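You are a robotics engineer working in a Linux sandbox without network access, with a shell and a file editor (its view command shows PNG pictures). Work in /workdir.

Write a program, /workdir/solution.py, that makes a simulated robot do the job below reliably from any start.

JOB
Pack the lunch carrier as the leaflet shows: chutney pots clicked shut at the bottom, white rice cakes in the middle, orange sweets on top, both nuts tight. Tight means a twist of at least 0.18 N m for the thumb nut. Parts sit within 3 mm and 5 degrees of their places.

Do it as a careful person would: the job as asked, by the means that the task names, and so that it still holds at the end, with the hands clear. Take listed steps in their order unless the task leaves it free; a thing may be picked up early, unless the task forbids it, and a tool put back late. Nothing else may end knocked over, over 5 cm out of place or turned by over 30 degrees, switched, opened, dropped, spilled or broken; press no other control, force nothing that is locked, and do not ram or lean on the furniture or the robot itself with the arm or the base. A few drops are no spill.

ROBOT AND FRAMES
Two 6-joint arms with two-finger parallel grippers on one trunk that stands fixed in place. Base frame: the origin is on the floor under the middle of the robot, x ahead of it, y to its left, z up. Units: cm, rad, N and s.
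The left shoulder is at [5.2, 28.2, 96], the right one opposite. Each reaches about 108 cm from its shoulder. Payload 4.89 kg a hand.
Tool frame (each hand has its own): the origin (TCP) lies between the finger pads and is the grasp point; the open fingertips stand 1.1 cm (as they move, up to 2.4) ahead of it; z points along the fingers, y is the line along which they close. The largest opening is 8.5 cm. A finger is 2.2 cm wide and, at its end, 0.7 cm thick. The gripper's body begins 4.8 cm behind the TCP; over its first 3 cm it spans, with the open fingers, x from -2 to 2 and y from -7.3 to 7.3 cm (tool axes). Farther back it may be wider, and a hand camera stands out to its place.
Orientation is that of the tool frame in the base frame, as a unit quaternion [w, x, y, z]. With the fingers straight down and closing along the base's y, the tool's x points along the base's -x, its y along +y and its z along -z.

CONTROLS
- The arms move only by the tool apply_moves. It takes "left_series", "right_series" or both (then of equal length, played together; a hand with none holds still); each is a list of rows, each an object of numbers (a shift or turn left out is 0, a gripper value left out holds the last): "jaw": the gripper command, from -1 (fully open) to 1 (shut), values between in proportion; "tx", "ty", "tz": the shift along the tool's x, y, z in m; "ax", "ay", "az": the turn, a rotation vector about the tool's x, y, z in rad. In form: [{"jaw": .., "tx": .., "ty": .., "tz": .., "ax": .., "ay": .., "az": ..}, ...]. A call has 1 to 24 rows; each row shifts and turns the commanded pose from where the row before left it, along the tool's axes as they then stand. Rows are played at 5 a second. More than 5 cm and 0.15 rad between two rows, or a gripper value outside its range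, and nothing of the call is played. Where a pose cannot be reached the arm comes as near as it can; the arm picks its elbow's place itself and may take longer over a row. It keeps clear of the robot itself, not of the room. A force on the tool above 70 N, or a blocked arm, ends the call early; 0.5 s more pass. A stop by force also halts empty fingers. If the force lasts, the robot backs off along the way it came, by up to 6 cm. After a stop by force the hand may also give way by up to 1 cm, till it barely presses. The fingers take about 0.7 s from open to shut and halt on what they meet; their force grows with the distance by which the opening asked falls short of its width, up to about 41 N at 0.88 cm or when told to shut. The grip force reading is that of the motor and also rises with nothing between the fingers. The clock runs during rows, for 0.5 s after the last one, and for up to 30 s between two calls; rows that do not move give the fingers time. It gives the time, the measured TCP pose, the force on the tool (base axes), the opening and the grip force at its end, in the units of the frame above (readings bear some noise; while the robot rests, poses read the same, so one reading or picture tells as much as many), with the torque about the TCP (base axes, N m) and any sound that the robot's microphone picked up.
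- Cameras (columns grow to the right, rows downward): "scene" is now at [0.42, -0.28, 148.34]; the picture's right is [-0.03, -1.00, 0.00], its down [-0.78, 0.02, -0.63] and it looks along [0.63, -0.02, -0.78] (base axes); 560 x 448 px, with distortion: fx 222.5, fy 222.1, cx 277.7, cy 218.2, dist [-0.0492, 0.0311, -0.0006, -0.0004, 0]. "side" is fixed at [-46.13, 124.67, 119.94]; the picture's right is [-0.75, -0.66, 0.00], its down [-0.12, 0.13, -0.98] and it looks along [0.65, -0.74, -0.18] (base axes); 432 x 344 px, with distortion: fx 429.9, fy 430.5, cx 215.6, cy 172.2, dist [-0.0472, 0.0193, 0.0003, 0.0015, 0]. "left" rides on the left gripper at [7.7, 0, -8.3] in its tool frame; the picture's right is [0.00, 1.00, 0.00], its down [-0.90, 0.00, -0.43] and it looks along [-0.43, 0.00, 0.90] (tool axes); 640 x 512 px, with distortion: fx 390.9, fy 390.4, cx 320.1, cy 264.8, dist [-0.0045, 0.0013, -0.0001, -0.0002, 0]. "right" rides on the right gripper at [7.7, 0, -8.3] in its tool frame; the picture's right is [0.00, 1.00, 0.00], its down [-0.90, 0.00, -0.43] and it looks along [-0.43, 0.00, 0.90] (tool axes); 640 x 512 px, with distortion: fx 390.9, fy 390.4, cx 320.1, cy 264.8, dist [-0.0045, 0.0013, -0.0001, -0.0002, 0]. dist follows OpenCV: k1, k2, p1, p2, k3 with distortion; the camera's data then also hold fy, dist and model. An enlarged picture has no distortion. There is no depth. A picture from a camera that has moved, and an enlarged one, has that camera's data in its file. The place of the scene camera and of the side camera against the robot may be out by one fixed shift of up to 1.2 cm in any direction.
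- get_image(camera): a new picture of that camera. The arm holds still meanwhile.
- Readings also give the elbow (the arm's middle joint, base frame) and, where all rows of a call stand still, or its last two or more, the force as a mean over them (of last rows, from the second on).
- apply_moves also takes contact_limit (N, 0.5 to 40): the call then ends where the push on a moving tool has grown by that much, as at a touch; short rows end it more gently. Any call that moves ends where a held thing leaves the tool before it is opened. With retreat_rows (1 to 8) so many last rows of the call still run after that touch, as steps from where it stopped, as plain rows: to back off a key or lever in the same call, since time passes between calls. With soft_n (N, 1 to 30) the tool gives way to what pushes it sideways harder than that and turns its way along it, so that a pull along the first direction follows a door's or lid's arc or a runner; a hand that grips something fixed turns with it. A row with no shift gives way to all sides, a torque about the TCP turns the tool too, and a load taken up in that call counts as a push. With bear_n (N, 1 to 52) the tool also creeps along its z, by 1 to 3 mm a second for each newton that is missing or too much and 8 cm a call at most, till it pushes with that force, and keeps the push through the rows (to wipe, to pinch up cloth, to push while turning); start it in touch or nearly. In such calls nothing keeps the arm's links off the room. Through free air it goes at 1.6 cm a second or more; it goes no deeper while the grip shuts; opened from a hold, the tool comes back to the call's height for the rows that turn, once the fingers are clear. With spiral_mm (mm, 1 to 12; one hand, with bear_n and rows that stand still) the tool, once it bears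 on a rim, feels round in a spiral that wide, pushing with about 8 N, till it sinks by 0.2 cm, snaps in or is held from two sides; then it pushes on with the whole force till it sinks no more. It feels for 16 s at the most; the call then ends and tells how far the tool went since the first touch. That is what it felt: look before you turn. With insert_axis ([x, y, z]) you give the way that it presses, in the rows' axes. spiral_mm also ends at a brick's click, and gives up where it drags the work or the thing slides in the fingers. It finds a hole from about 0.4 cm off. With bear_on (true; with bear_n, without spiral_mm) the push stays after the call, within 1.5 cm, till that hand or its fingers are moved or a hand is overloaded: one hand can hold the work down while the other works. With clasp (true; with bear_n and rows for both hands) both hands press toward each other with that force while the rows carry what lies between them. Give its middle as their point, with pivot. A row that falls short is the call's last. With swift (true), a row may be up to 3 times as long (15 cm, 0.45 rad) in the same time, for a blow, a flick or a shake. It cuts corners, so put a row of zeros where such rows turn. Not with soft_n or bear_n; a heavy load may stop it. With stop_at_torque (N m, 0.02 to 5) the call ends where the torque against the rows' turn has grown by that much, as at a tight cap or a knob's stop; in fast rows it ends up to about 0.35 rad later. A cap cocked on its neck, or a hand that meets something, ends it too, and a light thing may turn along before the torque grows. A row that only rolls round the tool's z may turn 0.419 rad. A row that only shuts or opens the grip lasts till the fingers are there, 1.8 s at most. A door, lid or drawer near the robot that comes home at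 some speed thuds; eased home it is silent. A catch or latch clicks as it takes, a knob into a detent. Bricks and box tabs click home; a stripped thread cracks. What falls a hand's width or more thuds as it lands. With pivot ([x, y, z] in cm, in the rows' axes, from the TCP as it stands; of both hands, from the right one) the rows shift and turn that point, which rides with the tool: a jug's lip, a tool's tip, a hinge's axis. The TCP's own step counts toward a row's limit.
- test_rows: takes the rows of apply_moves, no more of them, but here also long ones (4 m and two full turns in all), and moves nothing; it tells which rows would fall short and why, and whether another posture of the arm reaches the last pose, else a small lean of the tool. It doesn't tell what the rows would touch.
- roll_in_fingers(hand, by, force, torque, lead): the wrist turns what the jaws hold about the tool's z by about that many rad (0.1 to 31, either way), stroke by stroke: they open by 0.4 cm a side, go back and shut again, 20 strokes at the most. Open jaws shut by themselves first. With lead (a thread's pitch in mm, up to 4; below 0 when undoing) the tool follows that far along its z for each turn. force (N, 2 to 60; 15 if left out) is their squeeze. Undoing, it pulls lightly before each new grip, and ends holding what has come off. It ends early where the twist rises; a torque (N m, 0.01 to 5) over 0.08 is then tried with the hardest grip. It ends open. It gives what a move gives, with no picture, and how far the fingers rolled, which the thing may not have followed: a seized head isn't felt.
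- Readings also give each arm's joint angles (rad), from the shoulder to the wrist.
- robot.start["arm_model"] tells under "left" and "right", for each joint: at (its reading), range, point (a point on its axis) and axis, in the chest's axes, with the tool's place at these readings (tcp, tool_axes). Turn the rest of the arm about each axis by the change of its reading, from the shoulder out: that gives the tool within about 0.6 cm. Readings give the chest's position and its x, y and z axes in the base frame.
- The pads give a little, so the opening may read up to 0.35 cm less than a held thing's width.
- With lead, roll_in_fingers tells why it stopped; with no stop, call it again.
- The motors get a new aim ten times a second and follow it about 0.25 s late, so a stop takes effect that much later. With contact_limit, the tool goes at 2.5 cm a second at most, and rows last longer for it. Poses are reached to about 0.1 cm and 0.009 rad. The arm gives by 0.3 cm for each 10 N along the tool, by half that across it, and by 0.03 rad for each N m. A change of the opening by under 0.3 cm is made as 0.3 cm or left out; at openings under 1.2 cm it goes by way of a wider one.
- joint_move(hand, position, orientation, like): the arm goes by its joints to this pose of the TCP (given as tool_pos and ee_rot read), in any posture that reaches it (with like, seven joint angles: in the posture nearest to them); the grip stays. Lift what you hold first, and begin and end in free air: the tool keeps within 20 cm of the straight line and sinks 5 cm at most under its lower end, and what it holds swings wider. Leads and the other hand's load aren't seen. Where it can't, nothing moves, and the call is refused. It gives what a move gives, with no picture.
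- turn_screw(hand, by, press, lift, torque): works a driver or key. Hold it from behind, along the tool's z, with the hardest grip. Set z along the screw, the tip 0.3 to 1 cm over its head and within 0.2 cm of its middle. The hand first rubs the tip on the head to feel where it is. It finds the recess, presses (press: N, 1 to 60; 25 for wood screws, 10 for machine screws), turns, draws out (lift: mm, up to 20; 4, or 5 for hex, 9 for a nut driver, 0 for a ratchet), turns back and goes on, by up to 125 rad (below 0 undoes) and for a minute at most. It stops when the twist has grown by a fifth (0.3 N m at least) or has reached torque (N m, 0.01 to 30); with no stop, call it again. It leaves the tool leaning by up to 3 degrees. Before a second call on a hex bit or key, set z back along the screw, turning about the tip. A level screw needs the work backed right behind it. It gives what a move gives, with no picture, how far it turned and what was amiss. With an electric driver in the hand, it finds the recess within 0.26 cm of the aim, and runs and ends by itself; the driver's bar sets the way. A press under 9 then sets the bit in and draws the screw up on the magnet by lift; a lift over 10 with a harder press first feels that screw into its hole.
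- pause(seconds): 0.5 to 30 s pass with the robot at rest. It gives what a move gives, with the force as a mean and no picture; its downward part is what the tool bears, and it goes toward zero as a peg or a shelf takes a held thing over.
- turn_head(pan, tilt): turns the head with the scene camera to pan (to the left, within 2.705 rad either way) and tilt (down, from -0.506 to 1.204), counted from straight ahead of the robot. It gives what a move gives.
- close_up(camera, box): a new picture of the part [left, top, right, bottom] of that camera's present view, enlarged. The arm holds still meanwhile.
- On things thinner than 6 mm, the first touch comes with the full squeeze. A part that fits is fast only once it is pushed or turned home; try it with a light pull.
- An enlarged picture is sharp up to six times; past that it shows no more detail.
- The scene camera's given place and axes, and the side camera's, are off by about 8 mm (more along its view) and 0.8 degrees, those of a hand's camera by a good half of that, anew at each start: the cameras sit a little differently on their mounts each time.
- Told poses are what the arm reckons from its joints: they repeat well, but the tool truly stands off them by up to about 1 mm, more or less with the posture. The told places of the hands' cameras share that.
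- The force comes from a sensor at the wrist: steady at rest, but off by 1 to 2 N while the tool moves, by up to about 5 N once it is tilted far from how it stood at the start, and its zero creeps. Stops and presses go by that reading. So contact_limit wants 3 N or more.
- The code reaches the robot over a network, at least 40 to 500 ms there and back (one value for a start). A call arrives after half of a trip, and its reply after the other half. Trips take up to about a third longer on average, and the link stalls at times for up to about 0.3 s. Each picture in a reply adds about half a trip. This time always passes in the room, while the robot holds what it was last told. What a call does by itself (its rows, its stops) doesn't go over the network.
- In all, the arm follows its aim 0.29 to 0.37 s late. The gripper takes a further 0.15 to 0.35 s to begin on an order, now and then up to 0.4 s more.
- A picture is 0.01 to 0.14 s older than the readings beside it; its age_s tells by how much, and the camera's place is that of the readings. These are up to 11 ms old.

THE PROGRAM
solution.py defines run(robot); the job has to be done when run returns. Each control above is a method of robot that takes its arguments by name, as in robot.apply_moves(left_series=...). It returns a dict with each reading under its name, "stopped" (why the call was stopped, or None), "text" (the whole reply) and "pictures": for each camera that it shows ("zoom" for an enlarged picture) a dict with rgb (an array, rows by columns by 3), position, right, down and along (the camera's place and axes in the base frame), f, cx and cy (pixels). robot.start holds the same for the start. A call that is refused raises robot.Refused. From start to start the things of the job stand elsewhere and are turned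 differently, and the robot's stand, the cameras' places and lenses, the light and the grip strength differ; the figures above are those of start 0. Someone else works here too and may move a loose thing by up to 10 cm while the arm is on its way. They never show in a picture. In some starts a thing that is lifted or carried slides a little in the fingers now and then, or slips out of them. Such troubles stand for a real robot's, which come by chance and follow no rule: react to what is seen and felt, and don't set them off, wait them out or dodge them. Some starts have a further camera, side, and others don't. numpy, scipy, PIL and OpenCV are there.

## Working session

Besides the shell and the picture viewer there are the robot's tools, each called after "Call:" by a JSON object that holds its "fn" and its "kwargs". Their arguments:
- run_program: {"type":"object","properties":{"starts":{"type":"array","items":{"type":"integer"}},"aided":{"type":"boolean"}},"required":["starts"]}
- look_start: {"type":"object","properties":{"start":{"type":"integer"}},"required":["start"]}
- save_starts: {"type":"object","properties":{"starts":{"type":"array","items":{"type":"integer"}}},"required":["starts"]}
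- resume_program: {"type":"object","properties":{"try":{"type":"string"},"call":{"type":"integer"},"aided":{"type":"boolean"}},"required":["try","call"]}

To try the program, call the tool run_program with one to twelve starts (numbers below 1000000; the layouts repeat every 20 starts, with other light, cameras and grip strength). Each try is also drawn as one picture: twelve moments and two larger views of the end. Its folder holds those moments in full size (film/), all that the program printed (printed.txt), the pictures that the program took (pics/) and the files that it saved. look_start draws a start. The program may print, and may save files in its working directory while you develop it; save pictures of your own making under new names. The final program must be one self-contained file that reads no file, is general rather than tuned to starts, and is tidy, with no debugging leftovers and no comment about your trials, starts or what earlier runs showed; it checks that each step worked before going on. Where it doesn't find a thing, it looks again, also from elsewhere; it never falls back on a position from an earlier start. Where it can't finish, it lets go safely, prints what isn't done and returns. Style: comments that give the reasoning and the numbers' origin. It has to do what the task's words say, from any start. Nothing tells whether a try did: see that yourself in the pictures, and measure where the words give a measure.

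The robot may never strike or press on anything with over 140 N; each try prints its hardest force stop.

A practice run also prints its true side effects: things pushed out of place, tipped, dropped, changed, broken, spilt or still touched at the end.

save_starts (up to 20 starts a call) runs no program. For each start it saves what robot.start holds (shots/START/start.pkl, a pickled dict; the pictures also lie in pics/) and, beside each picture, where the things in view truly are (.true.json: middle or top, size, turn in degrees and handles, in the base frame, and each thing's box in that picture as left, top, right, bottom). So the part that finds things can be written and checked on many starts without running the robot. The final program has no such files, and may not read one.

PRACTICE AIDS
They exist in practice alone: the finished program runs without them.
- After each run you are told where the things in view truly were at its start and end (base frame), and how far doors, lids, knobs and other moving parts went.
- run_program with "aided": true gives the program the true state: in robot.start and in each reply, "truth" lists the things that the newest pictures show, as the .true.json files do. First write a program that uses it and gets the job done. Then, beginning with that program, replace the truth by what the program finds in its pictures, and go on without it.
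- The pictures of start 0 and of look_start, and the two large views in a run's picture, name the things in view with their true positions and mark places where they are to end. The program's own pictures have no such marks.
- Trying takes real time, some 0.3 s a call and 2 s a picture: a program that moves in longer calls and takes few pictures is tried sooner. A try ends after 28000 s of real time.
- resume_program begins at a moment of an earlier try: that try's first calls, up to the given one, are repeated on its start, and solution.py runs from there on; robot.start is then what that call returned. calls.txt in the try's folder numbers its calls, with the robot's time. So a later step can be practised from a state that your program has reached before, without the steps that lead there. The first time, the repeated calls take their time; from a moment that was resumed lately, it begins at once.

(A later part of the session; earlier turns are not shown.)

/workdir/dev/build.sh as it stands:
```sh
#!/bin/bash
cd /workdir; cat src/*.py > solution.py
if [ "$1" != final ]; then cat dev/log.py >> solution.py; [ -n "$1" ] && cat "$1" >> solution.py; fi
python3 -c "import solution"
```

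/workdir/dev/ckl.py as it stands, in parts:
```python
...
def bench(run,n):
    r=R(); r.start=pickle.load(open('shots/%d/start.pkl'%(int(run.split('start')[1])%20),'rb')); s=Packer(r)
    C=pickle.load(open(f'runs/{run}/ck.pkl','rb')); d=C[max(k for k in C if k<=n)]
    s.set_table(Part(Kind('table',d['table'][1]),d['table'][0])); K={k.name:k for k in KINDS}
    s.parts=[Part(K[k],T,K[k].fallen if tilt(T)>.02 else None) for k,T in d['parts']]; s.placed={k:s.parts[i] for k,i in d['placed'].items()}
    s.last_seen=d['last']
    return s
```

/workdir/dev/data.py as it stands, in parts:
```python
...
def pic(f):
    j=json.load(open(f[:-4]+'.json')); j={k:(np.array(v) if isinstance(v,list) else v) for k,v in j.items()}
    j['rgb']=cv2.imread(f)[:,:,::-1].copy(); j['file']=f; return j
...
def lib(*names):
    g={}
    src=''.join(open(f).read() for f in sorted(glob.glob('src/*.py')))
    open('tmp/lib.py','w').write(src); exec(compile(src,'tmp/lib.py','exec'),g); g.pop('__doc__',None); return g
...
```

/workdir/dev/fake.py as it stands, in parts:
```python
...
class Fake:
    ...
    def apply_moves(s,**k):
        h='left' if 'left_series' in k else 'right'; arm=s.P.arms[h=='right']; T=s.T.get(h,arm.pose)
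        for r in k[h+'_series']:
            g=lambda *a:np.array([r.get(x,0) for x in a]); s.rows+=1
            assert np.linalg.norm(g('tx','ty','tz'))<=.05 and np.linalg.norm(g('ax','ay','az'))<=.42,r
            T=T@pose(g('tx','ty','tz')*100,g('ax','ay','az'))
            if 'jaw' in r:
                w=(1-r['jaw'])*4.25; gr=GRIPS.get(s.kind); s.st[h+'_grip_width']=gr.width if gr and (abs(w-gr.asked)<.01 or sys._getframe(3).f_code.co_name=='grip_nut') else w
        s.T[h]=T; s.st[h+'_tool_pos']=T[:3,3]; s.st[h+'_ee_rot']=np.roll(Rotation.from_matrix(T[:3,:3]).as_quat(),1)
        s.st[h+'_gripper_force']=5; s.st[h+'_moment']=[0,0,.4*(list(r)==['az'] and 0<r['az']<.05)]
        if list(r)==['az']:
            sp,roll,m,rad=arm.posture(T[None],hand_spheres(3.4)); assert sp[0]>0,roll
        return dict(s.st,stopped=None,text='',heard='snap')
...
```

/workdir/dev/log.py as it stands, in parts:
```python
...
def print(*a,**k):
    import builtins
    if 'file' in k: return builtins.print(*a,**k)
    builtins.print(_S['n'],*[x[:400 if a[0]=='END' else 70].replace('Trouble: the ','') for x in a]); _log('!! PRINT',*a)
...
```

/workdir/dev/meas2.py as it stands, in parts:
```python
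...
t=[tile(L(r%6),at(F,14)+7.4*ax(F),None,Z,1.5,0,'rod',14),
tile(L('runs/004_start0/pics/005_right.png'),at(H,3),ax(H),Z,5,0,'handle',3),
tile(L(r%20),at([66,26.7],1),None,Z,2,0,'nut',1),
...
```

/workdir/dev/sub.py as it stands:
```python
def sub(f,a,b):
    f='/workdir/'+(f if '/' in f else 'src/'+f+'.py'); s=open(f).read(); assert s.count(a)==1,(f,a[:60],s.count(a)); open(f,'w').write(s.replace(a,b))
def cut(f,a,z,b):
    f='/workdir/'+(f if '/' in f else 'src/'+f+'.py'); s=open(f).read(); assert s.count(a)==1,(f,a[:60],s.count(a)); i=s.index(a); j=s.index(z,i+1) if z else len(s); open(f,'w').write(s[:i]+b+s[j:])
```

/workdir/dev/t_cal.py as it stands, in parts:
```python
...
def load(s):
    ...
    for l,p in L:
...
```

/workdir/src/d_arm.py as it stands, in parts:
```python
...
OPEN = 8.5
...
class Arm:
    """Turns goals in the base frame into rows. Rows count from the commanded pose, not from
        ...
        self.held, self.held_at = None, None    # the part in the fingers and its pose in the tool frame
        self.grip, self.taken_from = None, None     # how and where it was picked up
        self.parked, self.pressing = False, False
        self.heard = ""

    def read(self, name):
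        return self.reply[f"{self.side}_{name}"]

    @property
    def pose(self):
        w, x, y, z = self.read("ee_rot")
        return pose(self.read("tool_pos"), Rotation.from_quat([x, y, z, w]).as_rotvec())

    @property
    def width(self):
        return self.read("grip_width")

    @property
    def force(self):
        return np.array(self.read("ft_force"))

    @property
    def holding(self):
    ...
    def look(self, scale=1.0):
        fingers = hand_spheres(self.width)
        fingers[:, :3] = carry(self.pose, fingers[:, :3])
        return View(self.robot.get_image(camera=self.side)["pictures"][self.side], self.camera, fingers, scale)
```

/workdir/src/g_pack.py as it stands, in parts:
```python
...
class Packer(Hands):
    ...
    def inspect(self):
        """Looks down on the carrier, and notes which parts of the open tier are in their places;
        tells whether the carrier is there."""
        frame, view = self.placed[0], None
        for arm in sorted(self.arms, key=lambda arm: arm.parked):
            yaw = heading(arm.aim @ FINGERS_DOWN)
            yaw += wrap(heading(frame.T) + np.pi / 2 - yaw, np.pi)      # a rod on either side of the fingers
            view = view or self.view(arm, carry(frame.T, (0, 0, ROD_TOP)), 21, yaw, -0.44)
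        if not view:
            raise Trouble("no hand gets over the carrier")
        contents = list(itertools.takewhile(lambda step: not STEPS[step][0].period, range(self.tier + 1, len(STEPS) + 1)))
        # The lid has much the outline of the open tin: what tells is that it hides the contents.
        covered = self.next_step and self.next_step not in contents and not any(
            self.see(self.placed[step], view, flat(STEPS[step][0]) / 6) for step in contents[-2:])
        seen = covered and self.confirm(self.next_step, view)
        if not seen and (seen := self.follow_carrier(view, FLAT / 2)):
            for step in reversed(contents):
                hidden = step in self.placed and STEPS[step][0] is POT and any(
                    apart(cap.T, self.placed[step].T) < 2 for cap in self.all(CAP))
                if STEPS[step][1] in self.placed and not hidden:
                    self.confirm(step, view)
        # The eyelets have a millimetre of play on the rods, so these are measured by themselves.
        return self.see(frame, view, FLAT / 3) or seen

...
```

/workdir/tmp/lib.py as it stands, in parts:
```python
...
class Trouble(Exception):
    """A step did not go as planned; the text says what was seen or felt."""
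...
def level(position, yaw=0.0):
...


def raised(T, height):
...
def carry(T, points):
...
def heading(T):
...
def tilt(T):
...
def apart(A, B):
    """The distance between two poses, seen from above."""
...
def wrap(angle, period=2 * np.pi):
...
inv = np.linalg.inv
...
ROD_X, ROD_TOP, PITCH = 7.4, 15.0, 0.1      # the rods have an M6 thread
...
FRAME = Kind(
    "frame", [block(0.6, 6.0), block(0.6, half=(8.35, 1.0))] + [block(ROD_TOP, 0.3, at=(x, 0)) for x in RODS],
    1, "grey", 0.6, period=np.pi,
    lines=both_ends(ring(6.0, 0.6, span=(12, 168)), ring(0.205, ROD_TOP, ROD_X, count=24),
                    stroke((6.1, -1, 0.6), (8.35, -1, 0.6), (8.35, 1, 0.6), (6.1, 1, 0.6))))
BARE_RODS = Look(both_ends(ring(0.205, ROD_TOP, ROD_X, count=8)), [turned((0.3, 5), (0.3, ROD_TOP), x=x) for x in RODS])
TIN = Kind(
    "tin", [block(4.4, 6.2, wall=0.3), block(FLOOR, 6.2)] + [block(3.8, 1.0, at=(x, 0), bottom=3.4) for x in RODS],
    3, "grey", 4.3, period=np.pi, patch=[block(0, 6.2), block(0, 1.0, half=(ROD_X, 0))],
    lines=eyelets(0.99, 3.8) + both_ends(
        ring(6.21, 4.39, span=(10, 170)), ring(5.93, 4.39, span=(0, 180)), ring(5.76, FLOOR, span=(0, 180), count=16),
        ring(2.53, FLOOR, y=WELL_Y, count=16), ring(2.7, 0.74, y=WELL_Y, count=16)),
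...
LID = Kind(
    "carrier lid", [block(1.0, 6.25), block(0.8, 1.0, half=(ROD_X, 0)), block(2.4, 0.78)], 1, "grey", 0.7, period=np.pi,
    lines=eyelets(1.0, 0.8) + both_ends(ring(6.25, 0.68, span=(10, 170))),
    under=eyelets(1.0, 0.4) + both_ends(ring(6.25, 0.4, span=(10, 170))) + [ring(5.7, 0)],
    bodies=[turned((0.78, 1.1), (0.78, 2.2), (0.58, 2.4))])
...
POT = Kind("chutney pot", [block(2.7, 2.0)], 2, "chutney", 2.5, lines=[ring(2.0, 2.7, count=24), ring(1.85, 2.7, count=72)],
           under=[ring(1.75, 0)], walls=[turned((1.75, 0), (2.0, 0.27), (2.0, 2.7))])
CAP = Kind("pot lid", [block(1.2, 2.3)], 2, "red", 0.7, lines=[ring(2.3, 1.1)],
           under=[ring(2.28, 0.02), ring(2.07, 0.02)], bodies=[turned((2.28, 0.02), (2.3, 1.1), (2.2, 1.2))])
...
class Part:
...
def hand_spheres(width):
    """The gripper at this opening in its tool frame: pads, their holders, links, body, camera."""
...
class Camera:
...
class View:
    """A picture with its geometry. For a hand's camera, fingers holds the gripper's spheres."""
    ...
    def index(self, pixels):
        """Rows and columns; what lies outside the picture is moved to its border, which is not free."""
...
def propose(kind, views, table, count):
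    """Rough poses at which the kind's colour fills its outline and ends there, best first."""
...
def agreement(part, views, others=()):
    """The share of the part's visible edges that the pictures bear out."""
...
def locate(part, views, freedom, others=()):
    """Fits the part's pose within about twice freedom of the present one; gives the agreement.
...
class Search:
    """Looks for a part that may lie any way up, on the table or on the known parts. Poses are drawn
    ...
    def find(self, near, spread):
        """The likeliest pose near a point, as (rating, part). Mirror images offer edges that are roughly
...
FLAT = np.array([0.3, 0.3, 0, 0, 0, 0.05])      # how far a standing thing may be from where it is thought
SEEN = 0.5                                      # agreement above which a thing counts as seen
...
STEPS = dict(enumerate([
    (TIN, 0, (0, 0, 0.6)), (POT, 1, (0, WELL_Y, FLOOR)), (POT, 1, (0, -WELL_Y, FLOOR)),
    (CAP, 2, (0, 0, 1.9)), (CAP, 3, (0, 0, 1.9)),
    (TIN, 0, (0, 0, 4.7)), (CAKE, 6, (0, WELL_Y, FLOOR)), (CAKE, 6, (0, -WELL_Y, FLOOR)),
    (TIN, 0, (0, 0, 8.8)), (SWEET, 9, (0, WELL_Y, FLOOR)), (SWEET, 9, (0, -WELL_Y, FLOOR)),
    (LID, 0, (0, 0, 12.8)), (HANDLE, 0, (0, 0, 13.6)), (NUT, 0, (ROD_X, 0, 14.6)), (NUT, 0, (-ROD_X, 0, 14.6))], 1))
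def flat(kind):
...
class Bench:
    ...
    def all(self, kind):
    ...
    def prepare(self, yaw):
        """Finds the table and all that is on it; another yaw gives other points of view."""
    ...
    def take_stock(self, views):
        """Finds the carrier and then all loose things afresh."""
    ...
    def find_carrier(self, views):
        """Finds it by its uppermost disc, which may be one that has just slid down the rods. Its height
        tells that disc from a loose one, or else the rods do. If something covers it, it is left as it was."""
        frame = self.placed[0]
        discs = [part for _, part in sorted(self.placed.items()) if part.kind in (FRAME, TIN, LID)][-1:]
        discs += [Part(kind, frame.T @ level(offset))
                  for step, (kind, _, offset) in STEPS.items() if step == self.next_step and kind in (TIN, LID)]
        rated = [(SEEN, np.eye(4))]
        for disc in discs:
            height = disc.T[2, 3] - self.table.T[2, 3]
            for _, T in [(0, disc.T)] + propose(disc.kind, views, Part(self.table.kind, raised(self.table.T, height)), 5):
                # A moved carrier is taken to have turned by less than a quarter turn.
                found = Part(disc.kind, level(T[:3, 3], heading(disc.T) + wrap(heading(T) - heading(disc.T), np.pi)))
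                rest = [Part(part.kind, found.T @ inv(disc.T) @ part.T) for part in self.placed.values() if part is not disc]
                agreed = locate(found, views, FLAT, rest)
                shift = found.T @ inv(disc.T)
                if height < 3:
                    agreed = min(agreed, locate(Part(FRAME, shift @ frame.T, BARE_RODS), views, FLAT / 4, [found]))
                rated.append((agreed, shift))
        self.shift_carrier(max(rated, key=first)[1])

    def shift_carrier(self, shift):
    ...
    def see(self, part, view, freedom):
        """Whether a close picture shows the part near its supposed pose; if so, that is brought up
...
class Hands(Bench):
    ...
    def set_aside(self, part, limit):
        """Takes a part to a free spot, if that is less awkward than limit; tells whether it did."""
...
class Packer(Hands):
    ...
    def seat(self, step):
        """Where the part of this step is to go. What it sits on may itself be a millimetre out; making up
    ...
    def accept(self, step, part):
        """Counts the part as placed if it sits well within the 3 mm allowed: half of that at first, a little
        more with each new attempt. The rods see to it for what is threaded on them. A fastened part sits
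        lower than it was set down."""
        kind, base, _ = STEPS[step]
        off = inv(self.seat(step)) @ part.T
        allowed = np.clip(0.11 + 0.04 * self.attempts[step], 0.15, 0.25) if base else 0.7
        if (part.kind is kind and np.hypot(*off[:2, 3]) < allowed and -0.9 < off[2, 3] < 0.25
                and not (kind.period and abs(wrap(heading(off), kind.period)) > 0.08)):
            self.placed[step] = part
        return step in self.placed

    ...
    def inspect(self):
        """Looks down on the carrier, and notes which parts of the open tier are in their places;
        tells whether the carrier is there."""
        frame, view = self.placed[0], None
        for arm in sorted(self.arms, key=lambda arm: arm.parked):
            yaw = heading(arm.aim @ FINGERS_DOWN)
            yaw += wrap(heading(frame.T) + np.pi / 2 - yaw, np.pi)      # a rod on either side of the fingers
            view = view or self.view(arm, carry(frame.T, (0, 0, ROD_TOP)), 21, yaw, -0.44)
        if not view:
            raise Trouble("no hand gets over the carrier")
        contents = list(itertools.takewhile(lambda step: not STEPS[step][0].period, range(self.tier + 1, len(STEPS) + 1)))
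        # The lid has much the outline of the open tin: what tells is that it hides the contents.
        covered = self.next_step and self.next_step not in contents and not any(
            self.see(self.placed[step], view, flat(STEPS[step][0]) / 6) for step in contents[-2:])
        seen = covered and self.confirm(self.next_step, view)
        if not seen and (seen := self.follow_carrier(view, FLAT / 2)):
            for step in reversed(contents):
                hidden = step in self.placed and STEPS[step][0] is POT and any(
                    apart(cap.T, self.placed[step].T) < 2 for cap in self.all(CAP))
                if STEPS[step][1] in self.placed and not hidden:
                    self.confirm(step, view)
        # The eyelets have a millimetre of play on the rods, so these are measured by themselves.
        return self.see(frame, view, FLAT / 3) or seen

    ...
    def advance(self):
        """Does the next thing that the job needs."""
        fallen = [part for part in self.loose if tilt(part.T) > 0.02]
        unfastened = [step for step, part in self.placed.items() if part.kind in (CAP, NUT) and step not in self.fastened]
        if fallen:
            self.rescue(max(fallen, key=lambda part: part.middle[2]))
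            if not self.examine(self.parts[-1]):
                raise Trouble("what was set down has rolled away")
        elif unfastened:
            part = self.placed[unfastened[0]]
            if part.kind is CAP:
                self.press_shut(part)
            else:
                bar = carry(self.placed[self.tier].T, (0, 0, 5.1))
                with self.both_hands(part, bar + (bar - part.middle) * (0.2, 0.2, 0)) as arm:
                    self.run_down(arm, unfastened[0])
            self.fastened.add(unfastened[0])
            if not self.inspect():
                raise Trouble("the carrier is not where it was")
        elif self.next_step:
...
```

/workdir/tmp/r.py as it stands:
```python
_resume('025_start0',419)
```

```bash
cd /workdir && cat dev/t_car.py dev/data.py dev/mp.py; grep -n "BARE_RODS" -B2 -A6 src/b_parts.py | head -50; cat runs/056_start76/pics/012_left.json 2>/dev/null | head -c 600; for r in 73 76; do echo; ls runs/056_start$r/pics/*.png | xargs -n1 basename | sed 's/_left.png/L/;s/_right.png/R/;s/_scene.png/S/' | sort -n | tr '\n' ' '; done
```

```text
import sys; sys.path.insert(0,'dev')
from fit import *
import t_cal
for a in sys.argv[1:]:
  run,n=a.split(':'); ck=pickle.load(open(f'runs/{run}/ck.pkl','rb')); n=[k for k in ck if ck[k]['at']=='survey'][int(n)]; d=ck[n]
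  f=[f for f in fits(run) if f['n']>n and len(f['views'])>4][0]; _,V,_=setup(f)
  s=Bench.__new__(Bench); s.robot=type('R',(),dict(start={'chest position':(0,0,96)})); s.set_table(Part(Kind('table',d['table'][1]),d['table'][0])); s.parts=[Part(KN[k],T) for k,T in d['parts']]; s.placed={k:s.parts[i] for k,i in d['placed'].items()}
  g=Bench.find_carrier.__globals__; out=[]
  def loc(p,*a): q=locate(p,*a); out.append('%s%02.0f'%('/' if p.look is BARE_RODS else ' ',100*q)); return q
  g["locate"]=loc
  try: s.find_carrier(V)
  except Trouble: out.append(" LOST")
  print(a,sorted(s.placed)[-1],''.join(out),terr(s.placed[0],[t for v in V for t in v.truth]))
import json,glob,pickle,numpy as np,cv2,os
def pic(f):
    j=json.load(open(f[:-4]+'.json')); j={k:(np.array(v) if isinstance(v,list) else v) for k,v in j.items()}
    j['rgb']=cv2.imread(f)[:,:,::-1].copy(); j['file']=f; return j
def folder(s): return glob.glob(f'runs/01[234]_start{s}')[0]
def survey(s):
    d=folder(s); rect,truth,log=pickle.load(open(d+'/log.pkl','rb'))
    fs=[f for f in sorted(glob.glob(d+'/pics/*.png')) if '/000_' not in f]
    return truth,pic(fs[0]),[(l,pic(f)) for l,f in zip(log,fs[1:])]
def lib(*names):
    g={}
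    src=''.join(open(f).read() for f in sorted(glob.glob('src/*.py')))
    open('tmp/lib.py','w').write(src); exec(compile(src,'tmp/lib.py','exec'),g); g.pop('__doc__',None); return g
def mont(ims,cols,out='tmp/m.png'):
    h=max(i.shape[0] for i in ims); w=max(i.shape[1] for i in ims)
    W=np.zeros((h*((len(ims)+cols-1)//cols),w*cols,3),np.uint8)
    for k,i in enumerate(ims):
        if i.ndim==2: i=np.dstack([i]*3)
        W[k//cols*h:k//cols*h+i.shape[0],k%cols*w:k%cols*w+i.shape[1]]=np.clip(i,0,255)
    cv2.imwrite(out,W[:,:,::-1])
import sys; sys.path.insert(0,'dev')
from data import *
run,a,b=sys.argv[1],int(sys.argv[2]),int(sys.argv[3]); ims=[]
for f in sorted(glob.glob(f'runs/{run}/pics/*.png')):
    n=int(os.path.basename(f).split('_')[0])
    if a<=n<=b:
        p=pic(f)
        if len(sys.argv)>4 and p['position'][2]>float(sys.argv[4]): continue
        im=cv2.resize(p['rgb'],None,fx=.4,fy=.4,interpolation=cv2.INTER_AREA); cv2.putText(im,'%d z%.1f'%(n,p['position'][2]),(2,14),0,.5,(255,255,0),1); ims.append(im)
mont(ims,6)
88-    lines=both_ends(ring(6.0, 0.6, span=(12, 168)), ring(0.205, ROD_TOP, ROD_X, count=24),
89-                    stroke((6.1, -1, 0.6), (8.35, -1, 0.6), (8.35, 1, 0.6), (6.1, 1, 0.6))))
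90:BARE_RODS = Look(both_ends(ring(0.205, ROD_TOP, ROD_X, count=8)), [turned((0.3, 5), (0.3, ROD_TOP), x=x) for x in RODS])
91-TIN = Kind(
92-    "tin", [block(4.4, 6.2, wall=0.3), block(FLOOR, 6.2)] + [block(3.8, 1.0, at=(x, 0), bottom=3.4) for x in RODS],
93-    3, "grey", 4.3, period=np.pi, patch=[block(0, 6.2), block(0, 1.0, half=(ROD_X, 0))],
94-    lines=eyelets(0.99, 3.8) + both_ends(
95-        ring(6.21, 4.39, span=(10, 170)), ring(5.93, 4.39, span=(0, 180)), ring(5.76, FLOOR, span=(0, 180), count=16),
96-        ring(2.53, FLOOR, y=WELL_Y, count=16), ring(2.7, 0.74, y=WELL_Y, count=16)),
{"position": [63.56, 24.0, 120.61], "right": [0.0014, 1.0, 0.0006], "down": [0.9715, -0.0015, 0.2372], "along": [0.2372, 0.0003, -0.9715], "f": 390.9, "cx": 320.1, "cy": 264.8, "fy": 390.4, "dist": [-0.0045, 0.0013, -0.0001, -0.0002, 0], "model": "radial", "age_s": 0.051}
000L 000R 000S 000_side.png 002S 007L 010L 012L 015L 018L 020L 023L 025L 028L 032R 035R 037R 040R 042R 045R 048R 050R 053R 062L 068L 076L 078L 080L 083L 087R 089R 091R 093R 097L 099L 102L 104L 107L 110L 117L 120L 121L 125L 134L 140R 145R 150R 151R 155R 166R 169R 176R 179R 180R 186R 196R 202L 208L 212L 213L 218L 229L 238L 243R 249R 252R 253R 259R 269R 273R 279R 282R 283R 289R 299R 310R 315L 322L 325L 336L 342L 345L 346L 351L 362L 367R 374R 378R 379R 384R 394R 398R 404R 407R 408R 412R 423R 428L 434L 437L 438L 443L 454L 459R 465R 470R 471R 476R 484R 487R 492R 495R 496R 502R 512R 515R 521R 529L 531L 533L 535L 539R 541R 543R 545R 548R 553L 557L 560L 561L 565L 575L 579L 585L 589L 590L 595L 605L 609L 611L 614L 616L 619R 621R 623R 625R 627R 641L 656R 661L 666L 670L 671L 676L 686L 697L 718R 731L 733L 735L 737L 742R 744R 746R 748R 750R 755L 757L 759L 761L 764R 766R 768R 770R 773R 778L 780L 782L 784L 787R 789R 791R 793R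 795R 800L 802L 804L 806L 810R 812R 814R 816R 818R 823L 825L 827L 829L 832R 834R 836R 838R 840R 846L 848L 850L 852L 855R 857R 859R 861R 863R 868L 870L 872L 874L 877R 879R 881R 883R 886R 891L 893L 895L 897L 900R 902R 904R 906R 908R 913L 915L 917L 919L 922R 924R 926R 928R 931R 
000L 000R 000S 000_side.png 002S 007L 010L 012L 015L 018L 020L 023L 025L 028L 032R 034R 037R 039R 042R 044R 047R 049R 052R 059L 066L 070L 071L 075L 088L 094R 101R 106R 107R 112R 122R 126R 131R 135R 136R 141R 153R 156R 162R 165R 166R 171R 182R 186R 192R 196R 197R 202R 213R 224R 227R 233R 237R 238R 243R 253R 264R 270L 276L 279L 290L 296L 300L 301L 306L 316L 321R 327R 332R 333R 338R 348R 352R 359R 362R 363R 368R 377R 382L 388L 392L 393L 397L 407L 413R 419R 422R 423R 427R 438R 441R 447R 450R 451R 456R 466R 469R 475R 483L 486L 488L 490L 494R 496R 498R 500R 503R 508L 514L 517L 518L 523L 534L 537L 543L 547L 548L 553L 564L 568L 571L 573L 575L 578R 580R 582R 584R 587R 600R 619L 621L 623L 625L 629R 631R 633R 635R 637R 640R 642R 644R 646R 651L 657L 660L 661L 665L 677L 681L 684L 686L 688L 691R 693R 695R 697R 700R 702R 705R 708R 710R 713R 731L 733L 735L 737L 748R 764L 767L 773L 776L 777L 782L 792L 804L 819R 829L 832L 834L 836L 841R 843R 845R 847R 849R 854L 856L 858L 860L 863R 865R 867R 869R 871R 876L 879L 881L 883L 886R 888R 890R 892R 894R 899L 902L 904L 906L 909R 911R 913R 915R 917R 922L 928L 931L 932L 937L 947L 951L 953L 955L 957L 960R 962R 964R 966R 970R 973R 976R 979R 981R 986L 988L 990L 992L 995R 997R 999R 1001R 1003R 1007L 1009L 1011L 1013L 1016L 1022L 1025L 1026L 1031L 1041L 1045L 1048L 1050L 1052L 1055R 1058R 1060R 1062R 1064R 1077R 1092L 1096L 1098L 1100L 1102L 1106R 1108R 1110R 1113R 1115R 1119R 1125R 1129R 1130R 1135R 1145R 1157L 1173R 
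```

```bash
cd /workdir && python3 dev/mp.py 056_start76 466 548
```

```text
(no output)
```

View /workdir/tmp/m.png

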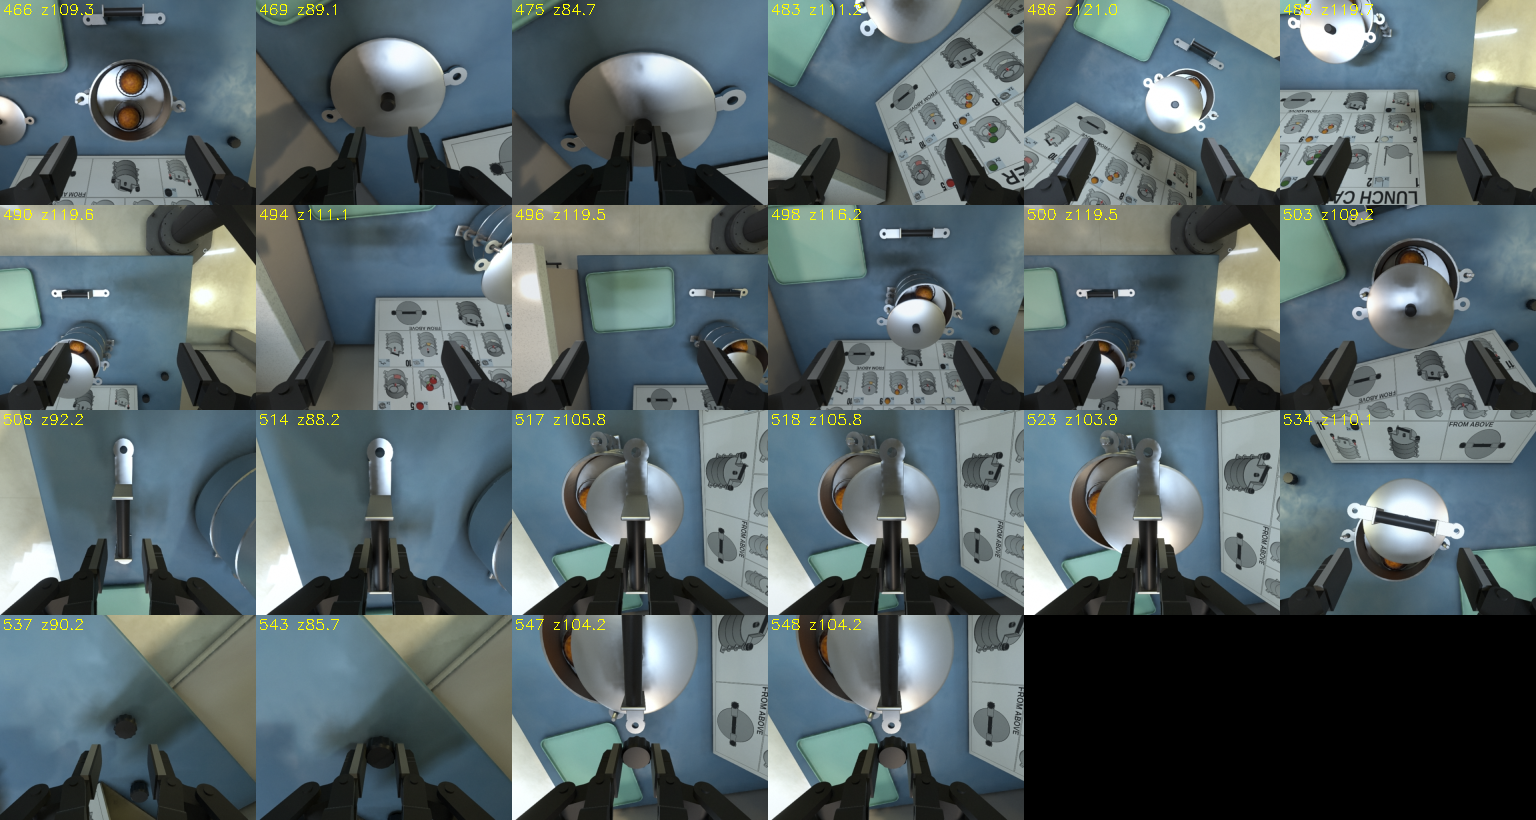

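```bash
cd /workdir && cat dev/fit.py | head -40; cat > dev/replay.py <<'EOF'
"""Rebuilds the program's state from the pictures of a run of the final build."""
import sys; sys.path.insert(0,'dev')
from data import *
G=lib(); globals().update({k:v for k,v in G.items() if k[:2]!='__'})
np.set_printoptions(precision=2,suppress=True,linewidth=200)
CAM=np.eye(4); CAM[:3,:3]=Rotation.from_matrix(np.array([[0,1,0],[-.9,0,-.43],[-.43,0,.9]]).T).as_matrix(); CAM[:3,3]=(7.7,0,-8.3)
def put(arm,T):
    x,y,z,w=Rotation.from_matrix(T[:3,:3]).as_quat(); arm.reply=dict(arm.reply,**{arm.side+'_tool_pos':T[:3,3],arm.side+'_ee_rot':[w,x,y,z]}); arm.aim=T
def view_of(arm,f,scale=1.):
    p=pic(f); T=View(p,Camera()).told@inv(CAM); fg=hand_spheres(OPEN); fg[:,:3]=carry(T,fg[:,:3]); return View(p,arm.camera,fg,scale)
def files(run,a=1,b=99999):
    n=lambda f:int(os.path.basename(f).split('_')[0]); return sorted((f for f in glob.glob(f'runs/{run}/pics/*.png') if a<=n(f)<=b),key=n)
def views(s,run,a,b): return [view_of(s.arms['right' in f],f) for f in files(run,a,b)]
def state(run,upto):
    F=iter(files(run)); start=pickle.load(open('shots/%d/start.pkl'%(int(run.split('start')[1])%20),'rb'))
    robot=type('R',(),dict(start=start,turn_head=lambda **k:0,get_image=lambda camera:{'pictures':{camera:pic(next(F))}}))
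    Arm.move=lambda a,*g,**k:g and put(a,g[-1]); Arm.jaws=lambda a,w:0
    def look(a,scale=1.):
        f=next(F); assert a.side in f,f; return view_of(a,f,scale)
    Arm.look=look
    s=Packer(robot); s.prepare(0)
    for step in range(1,upto+1):
        k=STEPS[step][0]; s.parts.remove([p for p in s.loose if p.kind is k][0]); s.placed[step]=Part(k,s.seat(step)); s.parts.append(s.placed[step])
        if k is CAP: s.fastened.add(step)
    return s
EOF
cat > tmp/t1.py <<'EOF'
import sys; sys.path.insert(0,'dev')
from replay import *
run,a,b=sys.argv[1],int(sys.argv[2]),int(sys.argv[3])
s=state(run,11); V=views(s,run,a,b); fr=s.placed[0]; print(run,'frame',fr.T[:3,3],np.degrees(heading(fr.T)))
P=list(s.placed.values()); lid=Part(LID,s.seat(12))
for disc in (s.placed[9],lid):
  for _,T in [(0,disc.T)]+propose(disc.kind,V,Part(s.table.kind,raised(s.table.T,disc.T[2,3]-s.table.T[2,3])),5):
    found=Part(disc.kind,level(T[:3,3],heading(disc.T)+wrap(heading(T)-heading(disc.T),np.pi)))
    rest=[Part(p.kind,found.T@inv(disc.T)@p.T) for p in P if p is not disc]
    q=locate(found,V,FLAT,rest); sh=found.T@inv(disc.T)
    if q>.2: print(disc.kind.name,(found.T-disc.T)[:2,3],'q %.2f'%q,'rods new %.2f old %.2f'%(locate(Part(FRAME,sh@fr.T,BARE_RODS),V,FLAT/4,[found]+rest[1:]),locate(Part(FRAME,fr.T,BARE_RODS),V,FLAT/4,[found]+P[1:])),'top old %.2f new %.2f'%(locate(Part(TIN,s.placed[9].T),V,FLAT,[found]+[p for p in P if p is not s.placed[9]]),agreement(Part(TIN,sh@s.placed[9].T),V,[found]*(disc is lid))))
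EOF
export OMP_NUM_THREADS=1; python3 tmp/t1.py 056_start76 483 500 & python3 tmp/t1.py 056_start73 529 548; wait
```

```text
import sys,time; sys.path.insert(0,'dev')
from t_cal import *
KN={k.name:k for k in KINDS}
def fits(run):
    d='runs/'+run; F=pickle.load(open(d+'/fits.pkl','rb'))
    calls=[int(l.split()[0]) for l in open(d+'/calls.txt') if 'get_image' in l or 'close_up' in l]
    fs=[f for f in sorted(glob.glob(d+'/pics/*.png'),key=lambda f:int(os.path.basename(f).split('_')[0])) if '/000_' not in f]
    m=dict(zip(calls[::-1],fs[::-1]))
    for f in F: f['files']=[m.get(int(v[0].split('_')[0])) for v in f['views']]; f['n']=int(f['views'][-1][0].split('_')[0]); f['run']=run
    return F
def setup(f,scale=None):
    V=[]
    for (n,mount,tint,fing,truth,*sc),file in zip(f['views'],f['files']):
        c=Camera(); c.mount,c.table_tint=mount,tint; v=View(pic(file),c,fing,*([scale] if scale else sc)); v.truth=truth; V.append(v)
    return Part(KN[f['kind']],f['T0'],getattr(KN[f['kind']],f.get('look','standing'))),V,[Part(KN[k],T) for k,T in f['others'] if k in KN]
def terr(part,truth):
    T=[t for t in truth or [] if t['name']==NAME.get(part.kind.name,part.kind.name)]
    if not T: return np.full(5,np.nan)
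    c=carry(part.T,(0,0,part.kind.height/2)); t=min(T,key=lambda t:np.linalg.norm(t['centre']-c))
    return np.r_[c-t['centre'],np.degrees(wrap(heading(part.T)-np.radians(t['yaw']),np.pi)) if part.kind.period else 0,t['tilt']]
if __name__=='__main__':
    ims=[]; k=float(os.environ.get('K',1))
    for f in fits(sys.argv[1]):
        if str(f['n']) in sys.argv[2:] and len(f['views'])<4:
            p,V,O=setup(f); q=Part(p.kind,f['T'])
            for x in ((p,q) if not os.environ.get('AFTER') else (q,)):
                im=draw(V[-1],[x],k,O); cv2.putText(im,'%d %s %s %.2f'%(f['n'],f['by'],f['kind'],agreement(x,V,O)),(5,20),0,.6,(255,255,0),2); ims.append(im)
    mont(ims,int(os.environ.get('C',2)))
056_start76 frame [67.49 -0.12 74.08] -49.84418854720249
tin [0.05 0.04] q 0.50 rods new 0.54 old 0.54 top old 0.50 new 0.48
tin [0.05 0.05] q 0.50 rods new 0.55 old 0.54 top old 0.50 new 0.47
carrier lid [0.19 0.17] q 0.22 rods new 0.22 old 0.54 top old 0.84 new 0.16
carrier lid [3.33 1.06] q 0.60 rods new 0.22 old 0.55 top old 0.90 new 0.09
056_start73 frame [67.9  13.18 74.04] -50.42512049165267
tin [0.08 0.07] q 0.58 rods new 0.53 old 0.52 top old 0.58 new 0.53
tin [0.08 0.07] q 0.56 rods new 0.54 old 0.52 top old 0.58 new 0.53
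carrier lid [ 0.16 -0.08] q 0.21 rods new 0.50 old 0.50 top old 0.92 new 0.78
carrier lid [0.1  0.13] q 0.23 rods new 0.50 old 0.50 top old 0.87 new 0.53
carrier lid [4.08 1.75] q 0.64 rods new 0.13 old 0.52 top old 0.95 new 0.09
```

```bash
cd /workdir && cat > tmp/e.py <<'EOF'
import sys; sys.path.insert(0,'dev')
from sub import *
sub('f_job','''    @property
    def missing(self):''','''    @property
    def covers(self):
        """Tins or the lid that lie on the carrier instead of sitting on its rods."""
        return [part for part in self.loose if part.kind in (TIN, LID) and apart(part.T, self.placed[0].T) < ROD_X]

    @property
    def missing(self):''')
sub('f_job','''        discs = [part for _, part in sorted(self.placed.items()) if part.kind in (FRAME, TIN, LID)][-1:]
        discs += [Part(kind, frame.T @ level(offset))
                  for step, (kind, _, offset) in STEPS.items() if step == self.next_step and kind in (TIN, LID)]
''','''        top = [part for _, part in sorted(self.placed.items()) if part.kind in (FRAME, TIN, LID)][-1]
        discs = [top] + [Part(kind, frame.T @ level(offset))
                         for step, (kind, _, offset) in STEPS.items() if step == self.next_step and kind in (TIN, LID)]
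''')
sub('f_job','''                rated.append((agreed, shift))
''','''                # A new disc may merely lie on the carrier, off its middle; then that still shows where it was.
                if agreed > SEEN and (disc is top or locate(Part(top.kind, top.T), views, FLAT / 2, [found]) < SEEN):
                    rated.append((agreed, shift))
''')
sub('g_pack','''        if (part.kind is kind and np.hypot(*off[:2, 3]) < allowed and -0.9 < off[2, 3] < 0.25
                and not (kind.period and abs(wrap(heading(off), kind.period)) > 0.08)):
''','''        # An eyelet that lies beside its rod is out by at least 1.3 cm.
        unthreaded = kind.period and np.hypot(*off[:2, 3]) + ROD_X * abs(wrap(heading(off), kind.period)) > 0.9
        if part.kind is kind and np.hypot(*off[:2, 3]) < allowed and -0.9 < off[2, 3] < 0.25 and not unthreaded:
''')
sub('g_pack','''            for step in reversed(contents):
                hidden = step in self.placed and STEPS[step][0] is POT and any(
                    apart(cap.T, self.placed[step].T) < 2 for cap in self.all(CAP))
''','''            astray = self.covers or TIN in self.missing or LID in self.missing
            for step in reversed(contents):
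                hidden = step in self.placed and (astray or STEPS[step][0] is POT and any(
                    apart(cap.T, self.placed[step].T) < 2 for cap in self.all(CAP)))
''')
sub('g_pack','''                raise Trouble("what was set down has rolled away")
''','''                raise Trouble("what was set down has rolled away")
            self.inspect()
        elif any(apart(part.T, self.placed[0].T) > 1 and self.set_aside(part, np.inf) for part in self.covers):
            self.inspect()      # its fall may have shaken the food
''')
EOF
python3 tmp/e.py; cat src/e_plan.py | sed -n 70,260p
python3 - <<'EOF'
import glob,os
for run,n in (('056_start76',475),('056_start73',521)):
    d='runs/'+run; L=open(d+'/calls.txt').read().splitlines()
    calls=[int(l.split()[0]) for l in L if 'get_image' in l]
    fs=sorted(int(os.path.basename(f).split('_')[0]) for f in glob.glob(d+'/pics/*.png') if '/000_' not in f)
    c=dict(zip(fs[::-1],calls[::-1]))[n]; print(run,' | '.join(L[c-1:c+9]))
EOF
```

```text
def alike(kind, T):
    """The poses in which a part of this kind looks the same as at T."""
    return [T @ level((0, 0, 0), yaw) for yaw in (np.arange(0, 6, kind.period) if kind.period else ROUND)]


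def withdrawn(tools, distance):
    """Tool poses moved as nearly upwards as can be without moving along the line of closing."""
    moved, closing = np.array(tools), tools[..., :3, 1]
    moved[..., :3, 3] += distance * unit((0, 0, 1) - closing * closing[..., 2:])
    return moved


def gaps(middles, radii, obstacles, within=3.0):
    """For each obstacle and each set of spheres, the room between them, counted up to within."""
    room = np.full((len(obstacles), *middles.shape[:2]), within)
    for gap, obstacle in zip(room, obstacles):
        off = np.abs(middles - obstacle.T[:3, 3]) - radii[:, None] - within
        near = (np.maximum(off[..., 0], off[..., 1]) < obstacle.kind.radius) & (off[..., 2] < obstacle.kind.height)
        gap[near] = obstacle.distance(middles[near]) - np.broadcast_to(radii, near.shape)[near]
    return np.minimum(room.min(2), within)


def awkwardness(arm, poses, width, obstacles, margin=0.1):
    """A cost for each tool pose that grows as things come close; infinite if it cannot be taken."""
    spare, roll, middles, radii = arm.posture(poses, hand_spheres(width))
    cost, within = np.full(len(poses), np.inf), spare > 1
    room = gaps(middles[within], radii, obstacles)
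    cost[within] = np.where(room > margin, 0.5 / np.maximum(room, margin) - 0.5 / 3, np.inf).sum(0)
    return cost + 0.03 * roll ** 2 + 0.2 * np.maximum(5 - spare, 0)


def plan_transfer(arms, part, goals, obstacles, leans):
    """The least awkward way to take the part to one of the goals: (cost, arm, the part's pose,
    the tool's pose in the part's frame, goal). Nothing on the table overhangs, so a hand that
    has room at a grasp also has room straight above it."""
    grip, starts = GRIPS[part.kind], alike(part.kind, part.T)
    others = [other for other in obstacles if other is not part]
    best = (np.inf, None, None, None, None)
    for lean, arm in itertools.product(sorted(leans, key=abs), arms):
        price = 4 * abs(lean)
        if price > best[0] or not goals:
            break
        grasps = np.array([grip.tool(yaw, lean) for yaw in grip.yaws])
        costs = []
        for places, width, rise in ((starts, grip.wide, 6), (goals, grip.loose, 17 if part.kind is TIN else 8)):
            poses = (np.array(places)[:, None] @ grasps).reshape(-1, 4, 4)
            cost = awkwardness(arm, poses, width, others)
            cost[arm.posture(raised(poses, rise), np.zeros((0, 4)))[0] < 1] = np.inf
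            costs.append(cost.reshape(len(places), len(grasps)))
        total = price + costs[0].min(0) + costs[1].min(0)
        k = total.argmin()
        if total[k] < best[0]:
            best = (total[k], arm, starts[costs[0][:, k].argmin()], grasps[k], goals[costs[1][:, k].argmin()])
    return best


def plan_rescue(arms, part, spots, obstacles):
    """The way to lift a fallen part and set it on one of the spots as nearly upright as the hand
    can: (cost, arm, grip, the tool's pose in the part's frame, goal). The hand leans by up to
    65 degrees each way, so a part that is upside down is let go on its edge, to fall upright."""
    starts, steepest = [], np.radians(65)
    others = [other for other in obstacles if other is not part]
    for arm, grip in itertools.product(arms, PINCHES[part.kind]):
        grasps = grip.tools()
        tools = part.T @ grasps
        usable = (-tools[:, 2, 2] > np.cos(steepest)) & (np.abs(tools[:, 2, 1]) < 0.6)
        grasps, tools = grasps[usable], tools[usable]
        cost = sum(awkwardness(arm, withdrawn(tools, up), grip.wide, obstacles, 0.03) for up in (0, 1.5, 3, 5)) / 8
        cost[np.isinf(awkwardness(arm, tools, grip.width, others, 0.03))] = np.inf
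        slant = np.arccos(np.clip(-grasps[:, 2, 2], -1, 1))     # of the hand, were the part upright
        cost += 2 * (1 + tools[:, 2, 2]) + slant ** 2 + 20 * np.maximum(slant - steepest, 0)
        starts += [(cost[k], arm, grip, grasps[k], slant[k]) for k in np.argsort(cost)[:12] if np.isfinite(cost[k])]
    best = (np.inf, None, None, None, None)
    for (cost, arm, grip, grasp, slant), lean in itertools.product(starts, np.radians((65, 55, 40, 20, 0))):
        left_over = max(slant - lean, 0)
        cost += 20 * (left_over - max(slant - steepest, 0))
        if cost < best[0] and spots:
            tipped = pose(turn=left_over * unit(np.cross(grasp[:3, 2], (0, 0, -1))))
            tipped = raised(tipped, -lowest_point(part.kind, tipped[2, :3]))
            goals = np.array([level(spot[:3, 3], yaw) @ tipped for spot in spots for yaw in ROUND[::2]])
            total = cost + awkwardness(arm, goals @ grasp, grip.wide, others) / 2
            total += awkwardness(arm, raised(goals @ grasp, 6), grip.wide, others) / 2
            bulk = part.kind.bulk @ goals[:, :3, :3].transpose(0, 2, 1) + goals[:, None, :3, 3] + (0, 0, 0.8)
            total[gaps(bulk, np.zeros(bulk.shape[1]), others).min(0) < 0.5] = np.inf
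            if total.min() < best[0]:
                best = (total.min(), arm, grip, grasp, goals[total.argmin()])
    return best


def plan_hold(helper, point, arm, tool, obstacles):
    """The pose at which the lower corner of the helper's shut fingertips rests on point, leaning away
    from the other arm's hand, which turns at tool: (cost, pose)."""
    hand = hand_spheres(GRIPS[NUT].wide)
    swept = Kind("turning hand", [block(r - z, np.hypot(x, y) + r, bottom=-r - z) for x, y, z, r in hand])
    others = [other for other in obstacles if other.kind not in (HANDLE, NUT, FRAME)]
    others += [Part(swept, level(tool[:3, 3])), arm.bulk(tool, hand[:0])]
    x, y, _ = tool[:3, 3] - point
    poses = np.array([hand_pose(point, np.arctan2(y, x) + yaw, lean) @ pose((-1.1, 0, -fingertip(0)), (0, 0, roll))
                      for yaw in np.radians((-30, -15, 0, 15, 30)) for lean in np.radians((20, 35, 45, 55))
                      for roll in (0, np.pi)])
    cost = awkwardness(helper, poses, 0, others, margin=1.0) + awkwardness(helper, raised(poses, 3), 0, obstacles)
    return cost.min(), poses[cost.argmin()]


def plan_path(arm, goal, width, obstacles, hubs):
    """Waypoints for the shortest way up, across and down that keeps clear; where there is none,
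    the hand goes by way of one of the hubs, places in free air where it can turn."""
    spheres = hand_spheres(width)
    if arm.held:
        spheres = np.vstack([spheres, np.insert(carry(arm.held_at, arm.held.kind.bulk), 3, 0.55, axis=1)])
    obstacles = [other for other in obstacles if other is not arm.held]

    def clear(poses, margin):
        spare, _, middles, radii = arm.posture(np.array(poses), spheres)
        return (spare > min(margin, 0.4)) & (gaps(middles, radii, obstacles, abs(margin)).min(0) >= margin)

    # Where a stop has left the hand nearer to something than planned, it may leave as near.
    for margin, detour in itertools.product((1.5, 0.7, 0.25, -0.5), ((), *hubs[:, None])):
        ends = [[raised(T, up) for up in (0, 2, 4, 6, 9, 12, 16, 20, 25)] for T in (arm.aim, goal)]
        ends = [list(itertools.compress(poses, clear(poses, margin))) for poses in ends]
        for up, over in sorted(itertools.product(*ends), key=lambda pair: pair[0][2, 3] + pair[1][2, 3]):
            way = [up, *(pose(hub - T[:3, 3]) @ T for hub in detour for T in (up, over)), over]
            if clear([T for A, B in zip(way, way[1:]) for T in arm.line(A, B, max(margin, 0.7))], margin).all():
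                return way + [goal]
    raise Trouble(f"no clear way for the {arm.side} arm")
056_start76 429 762.8 s get_image | 430 764.6 s apply_moves | 431 768.6 s apply_moves | 432 770.0 s apply_moves | 433 771.7 s apply_moves | 434 775.7 s apply_moves | 435 779.9 s apply_moves | 436 780.1 s get_image | 437 785.9 s apply_moves | 438 787.2 s apply_moves
056_start73 474 884.4 s get_image | 475 886.2 s apply_moves | 476 890.9 s apply_moves | 477 892.5 s apply_moves | 478 894.3 s apply_moves | 479 898.4 s apply_moves | 480 902.8 s apply_moves | 481 902.9 s get_image | 482 905.4 s apply_moves | 483 905.6 s get_image
```

```bash
cd /workdir && cat > tmp/e.py <<'EOF'
import sys; sys.path.insert(0,'dev')
from sub import *
cut('f_job','''                # A new disc may merely lie''','''        self.shift_carrier(max(rated''','''                if disc is not top and agreed > SEEN:
                    # A new disc may merely lie on the carrier, beside the rods; then the old top shows under it.
                    under = Part(top.kind, top.T)
                    if locate(under, views, FLAT, [found]) > SEEN and apart(under.T, found.T) > 0.6:
                        shift = under.T @ inv(top.T)
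                rated.append((agreed, shift))
''')
sub('g_pack','''        covered = self.next_step and self.next_step not in contents and not any(
            self.see(self.placed[step], view, flat(STEPS[step][0]) / 6) for step in contents[-2:])
''','''        covered = filled and not any(self.see(self.placed[step], view, flat(STEPS[step][0]) / 6) for step in contents[-2:])
''')
sub('g_pack','''        # The lid has much the outline''','''        filled = self.next_step and self.next_step not in contents
        # The lid has much the outline''')
sub('g_pack','astray = self.covers or TIN in self.missing or LID in self.missing','astray = self.covers or filled and STEPS[self.next_step][0] in self.missing      # and may lie on top')
EOF
python3 tmp/e.py; sed -n '/def inspect/,/def survey/p' src/g_pack.py
cat > tmp/t2.py <<'EOF'
import sys; sys.path.insert(0,'dev')
from replay import *
run,a,b,call=sys.argv[1],*map(int,sys.argv[2:])
s=state(run,11); V=views(s,run,a,b); fr=s.placed[0]; T0=fr.T
s.parts.remove(s.all(LID)[0]); s.last_seen=carry(T0,(0,0,18.5))+(3,0,0)
s.take_stock(V); print(run,'shift',(fr.T-T0)[:3,3],[(p.kind.name,p.T[:3,3]) for p in s.loose],[k.name for k in s.missing])
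d=dict(table=(s.table.T,s.table.kind.blocks),parts=[(p.kind.name,p.T) for p in s.parts],placed={k:s.parts.index(p) for k,p in s.placed.items()},fastened=set(s.fastened),tight=[15,14],parked=[True,True],last=s.last_seen,cams=[(a.camera.mount,a.camera.table_tint,s.rest(a)) for a in s.arms],busy=1,at='survey',args=(0.8,))
pickle.dump({call:d},open(f'runs/{run}/ck.pkl','wb'))
v=views(s,run,b+1,b+9)[0]; s.view=lambda *a:v; print(s.inspect(),sorted(s.placed),(fr.T-T0)[:3,3])
r,p=Search(LID,V,s.parts,s.table).find(s.last_seen,10); print(r,p.middle,np.degrees(tilt(p.T)))
EOF
export OMP_NUM_THREADS=1; python3 tmp/t2.py 056_start76 483 500 434 & python3 tmp/t2.py 056_start73 529 548 479; wait
```

```text
    def inspect(self):
        """Looks down on the carrier, and notes which parts of the open tier are in their places;
        tells whether the carrier is there."""
        frame, view = self.placed[0], None
        for arm in sorted(self.arms, key=lambda arm: arm.parked):
            yaw = heading(arm.aim @ FINGERS_DOWN)
            yaw += wrap(heading(frame.T) + np.pi / 2 - yaw, np.pi)      # a rod on either side of the fingers
            view = view or self.view(arm, carry(frame.T, (0, 0, ROD_TOP)), 21, yaw, -0.44)
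        if not view:
            raise Trouble("no hand gets over the carrier")
        contents = list(itertools.takewhile(lambda step: not STEPS[step][0].period, range(self.tier + 1, len(STEPS) + 1)))
        filled = self.next_step and self.next_step not in contents
        # The lid has much the outline of the open tin: what tells is that it hides the contents.
        covered = filled and not any(self.see(self.placed[step], view, flat(STEPS[step][0]) / 6) for step in contents[-2:])
        seen = covered and self.confirm(self.next_step, view)
        if not seen and (seen := self.follow_carrier(view, FLAT / 2)):
            astray = self.covers or filled and STEPS[self.next_step][0] in self.missing      # and may lie on top
            for step in reversed(contents):
                hidden = step in self.placed and (astray or STEPS[step][0] is POT and any(
                    apart(cap.T, self.placed[step].T) < 2 for cap in self.all(CAP)))
                if STEPS[step][1] in self.placed and not hidden:
                    self.confirm(step, view)
        # The eyelets have a millimetre of play on the rods, so these are measured by themselves.
        return self.see(frame, view, FLAT / 3) or seen

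    def survey(self, yaw):
056_start76 shift [0.05 0.04 0.  ] [('handle', array([ 57.72, -11.59,  74.08])), ('thumb nut', array([58.63, 26.04, 74.08])), ('thumb nut', array([68.93, 27.87, 74.08]))] ['carrier lid']
True [0, 1, 2, 3, 4, 5, 6, 7, 8, 9, 10, 11] [0.06 0.03 0.  ]
0.43333790710634024 [70.72  0.91 88.4 ] 0.5299647183799223
056_start73 shift [0.08 0.07 0.  ] [('handle', array([51.44, -0.39, 74.04])), ('thumb nut', array([59.87, 36.41, 74.04])), ('thumb nut', array([69.48, 45.39, 74.04]))] ['carrier lid']
False [0, 1, 2, 3, 4, 5, 6, 7, 8, 9, 10, 11] [0.08 0.07 0.  ]
0.48212084597601457 [71.9  14.78 88.38] 0.34470041433535964
```

```bash
cd /workdir && echo "_resume('056_start76:434','056_start73:479')" > tmp/r.py && dev/build.sh tmp/r.py
```

```text
(no output)
```

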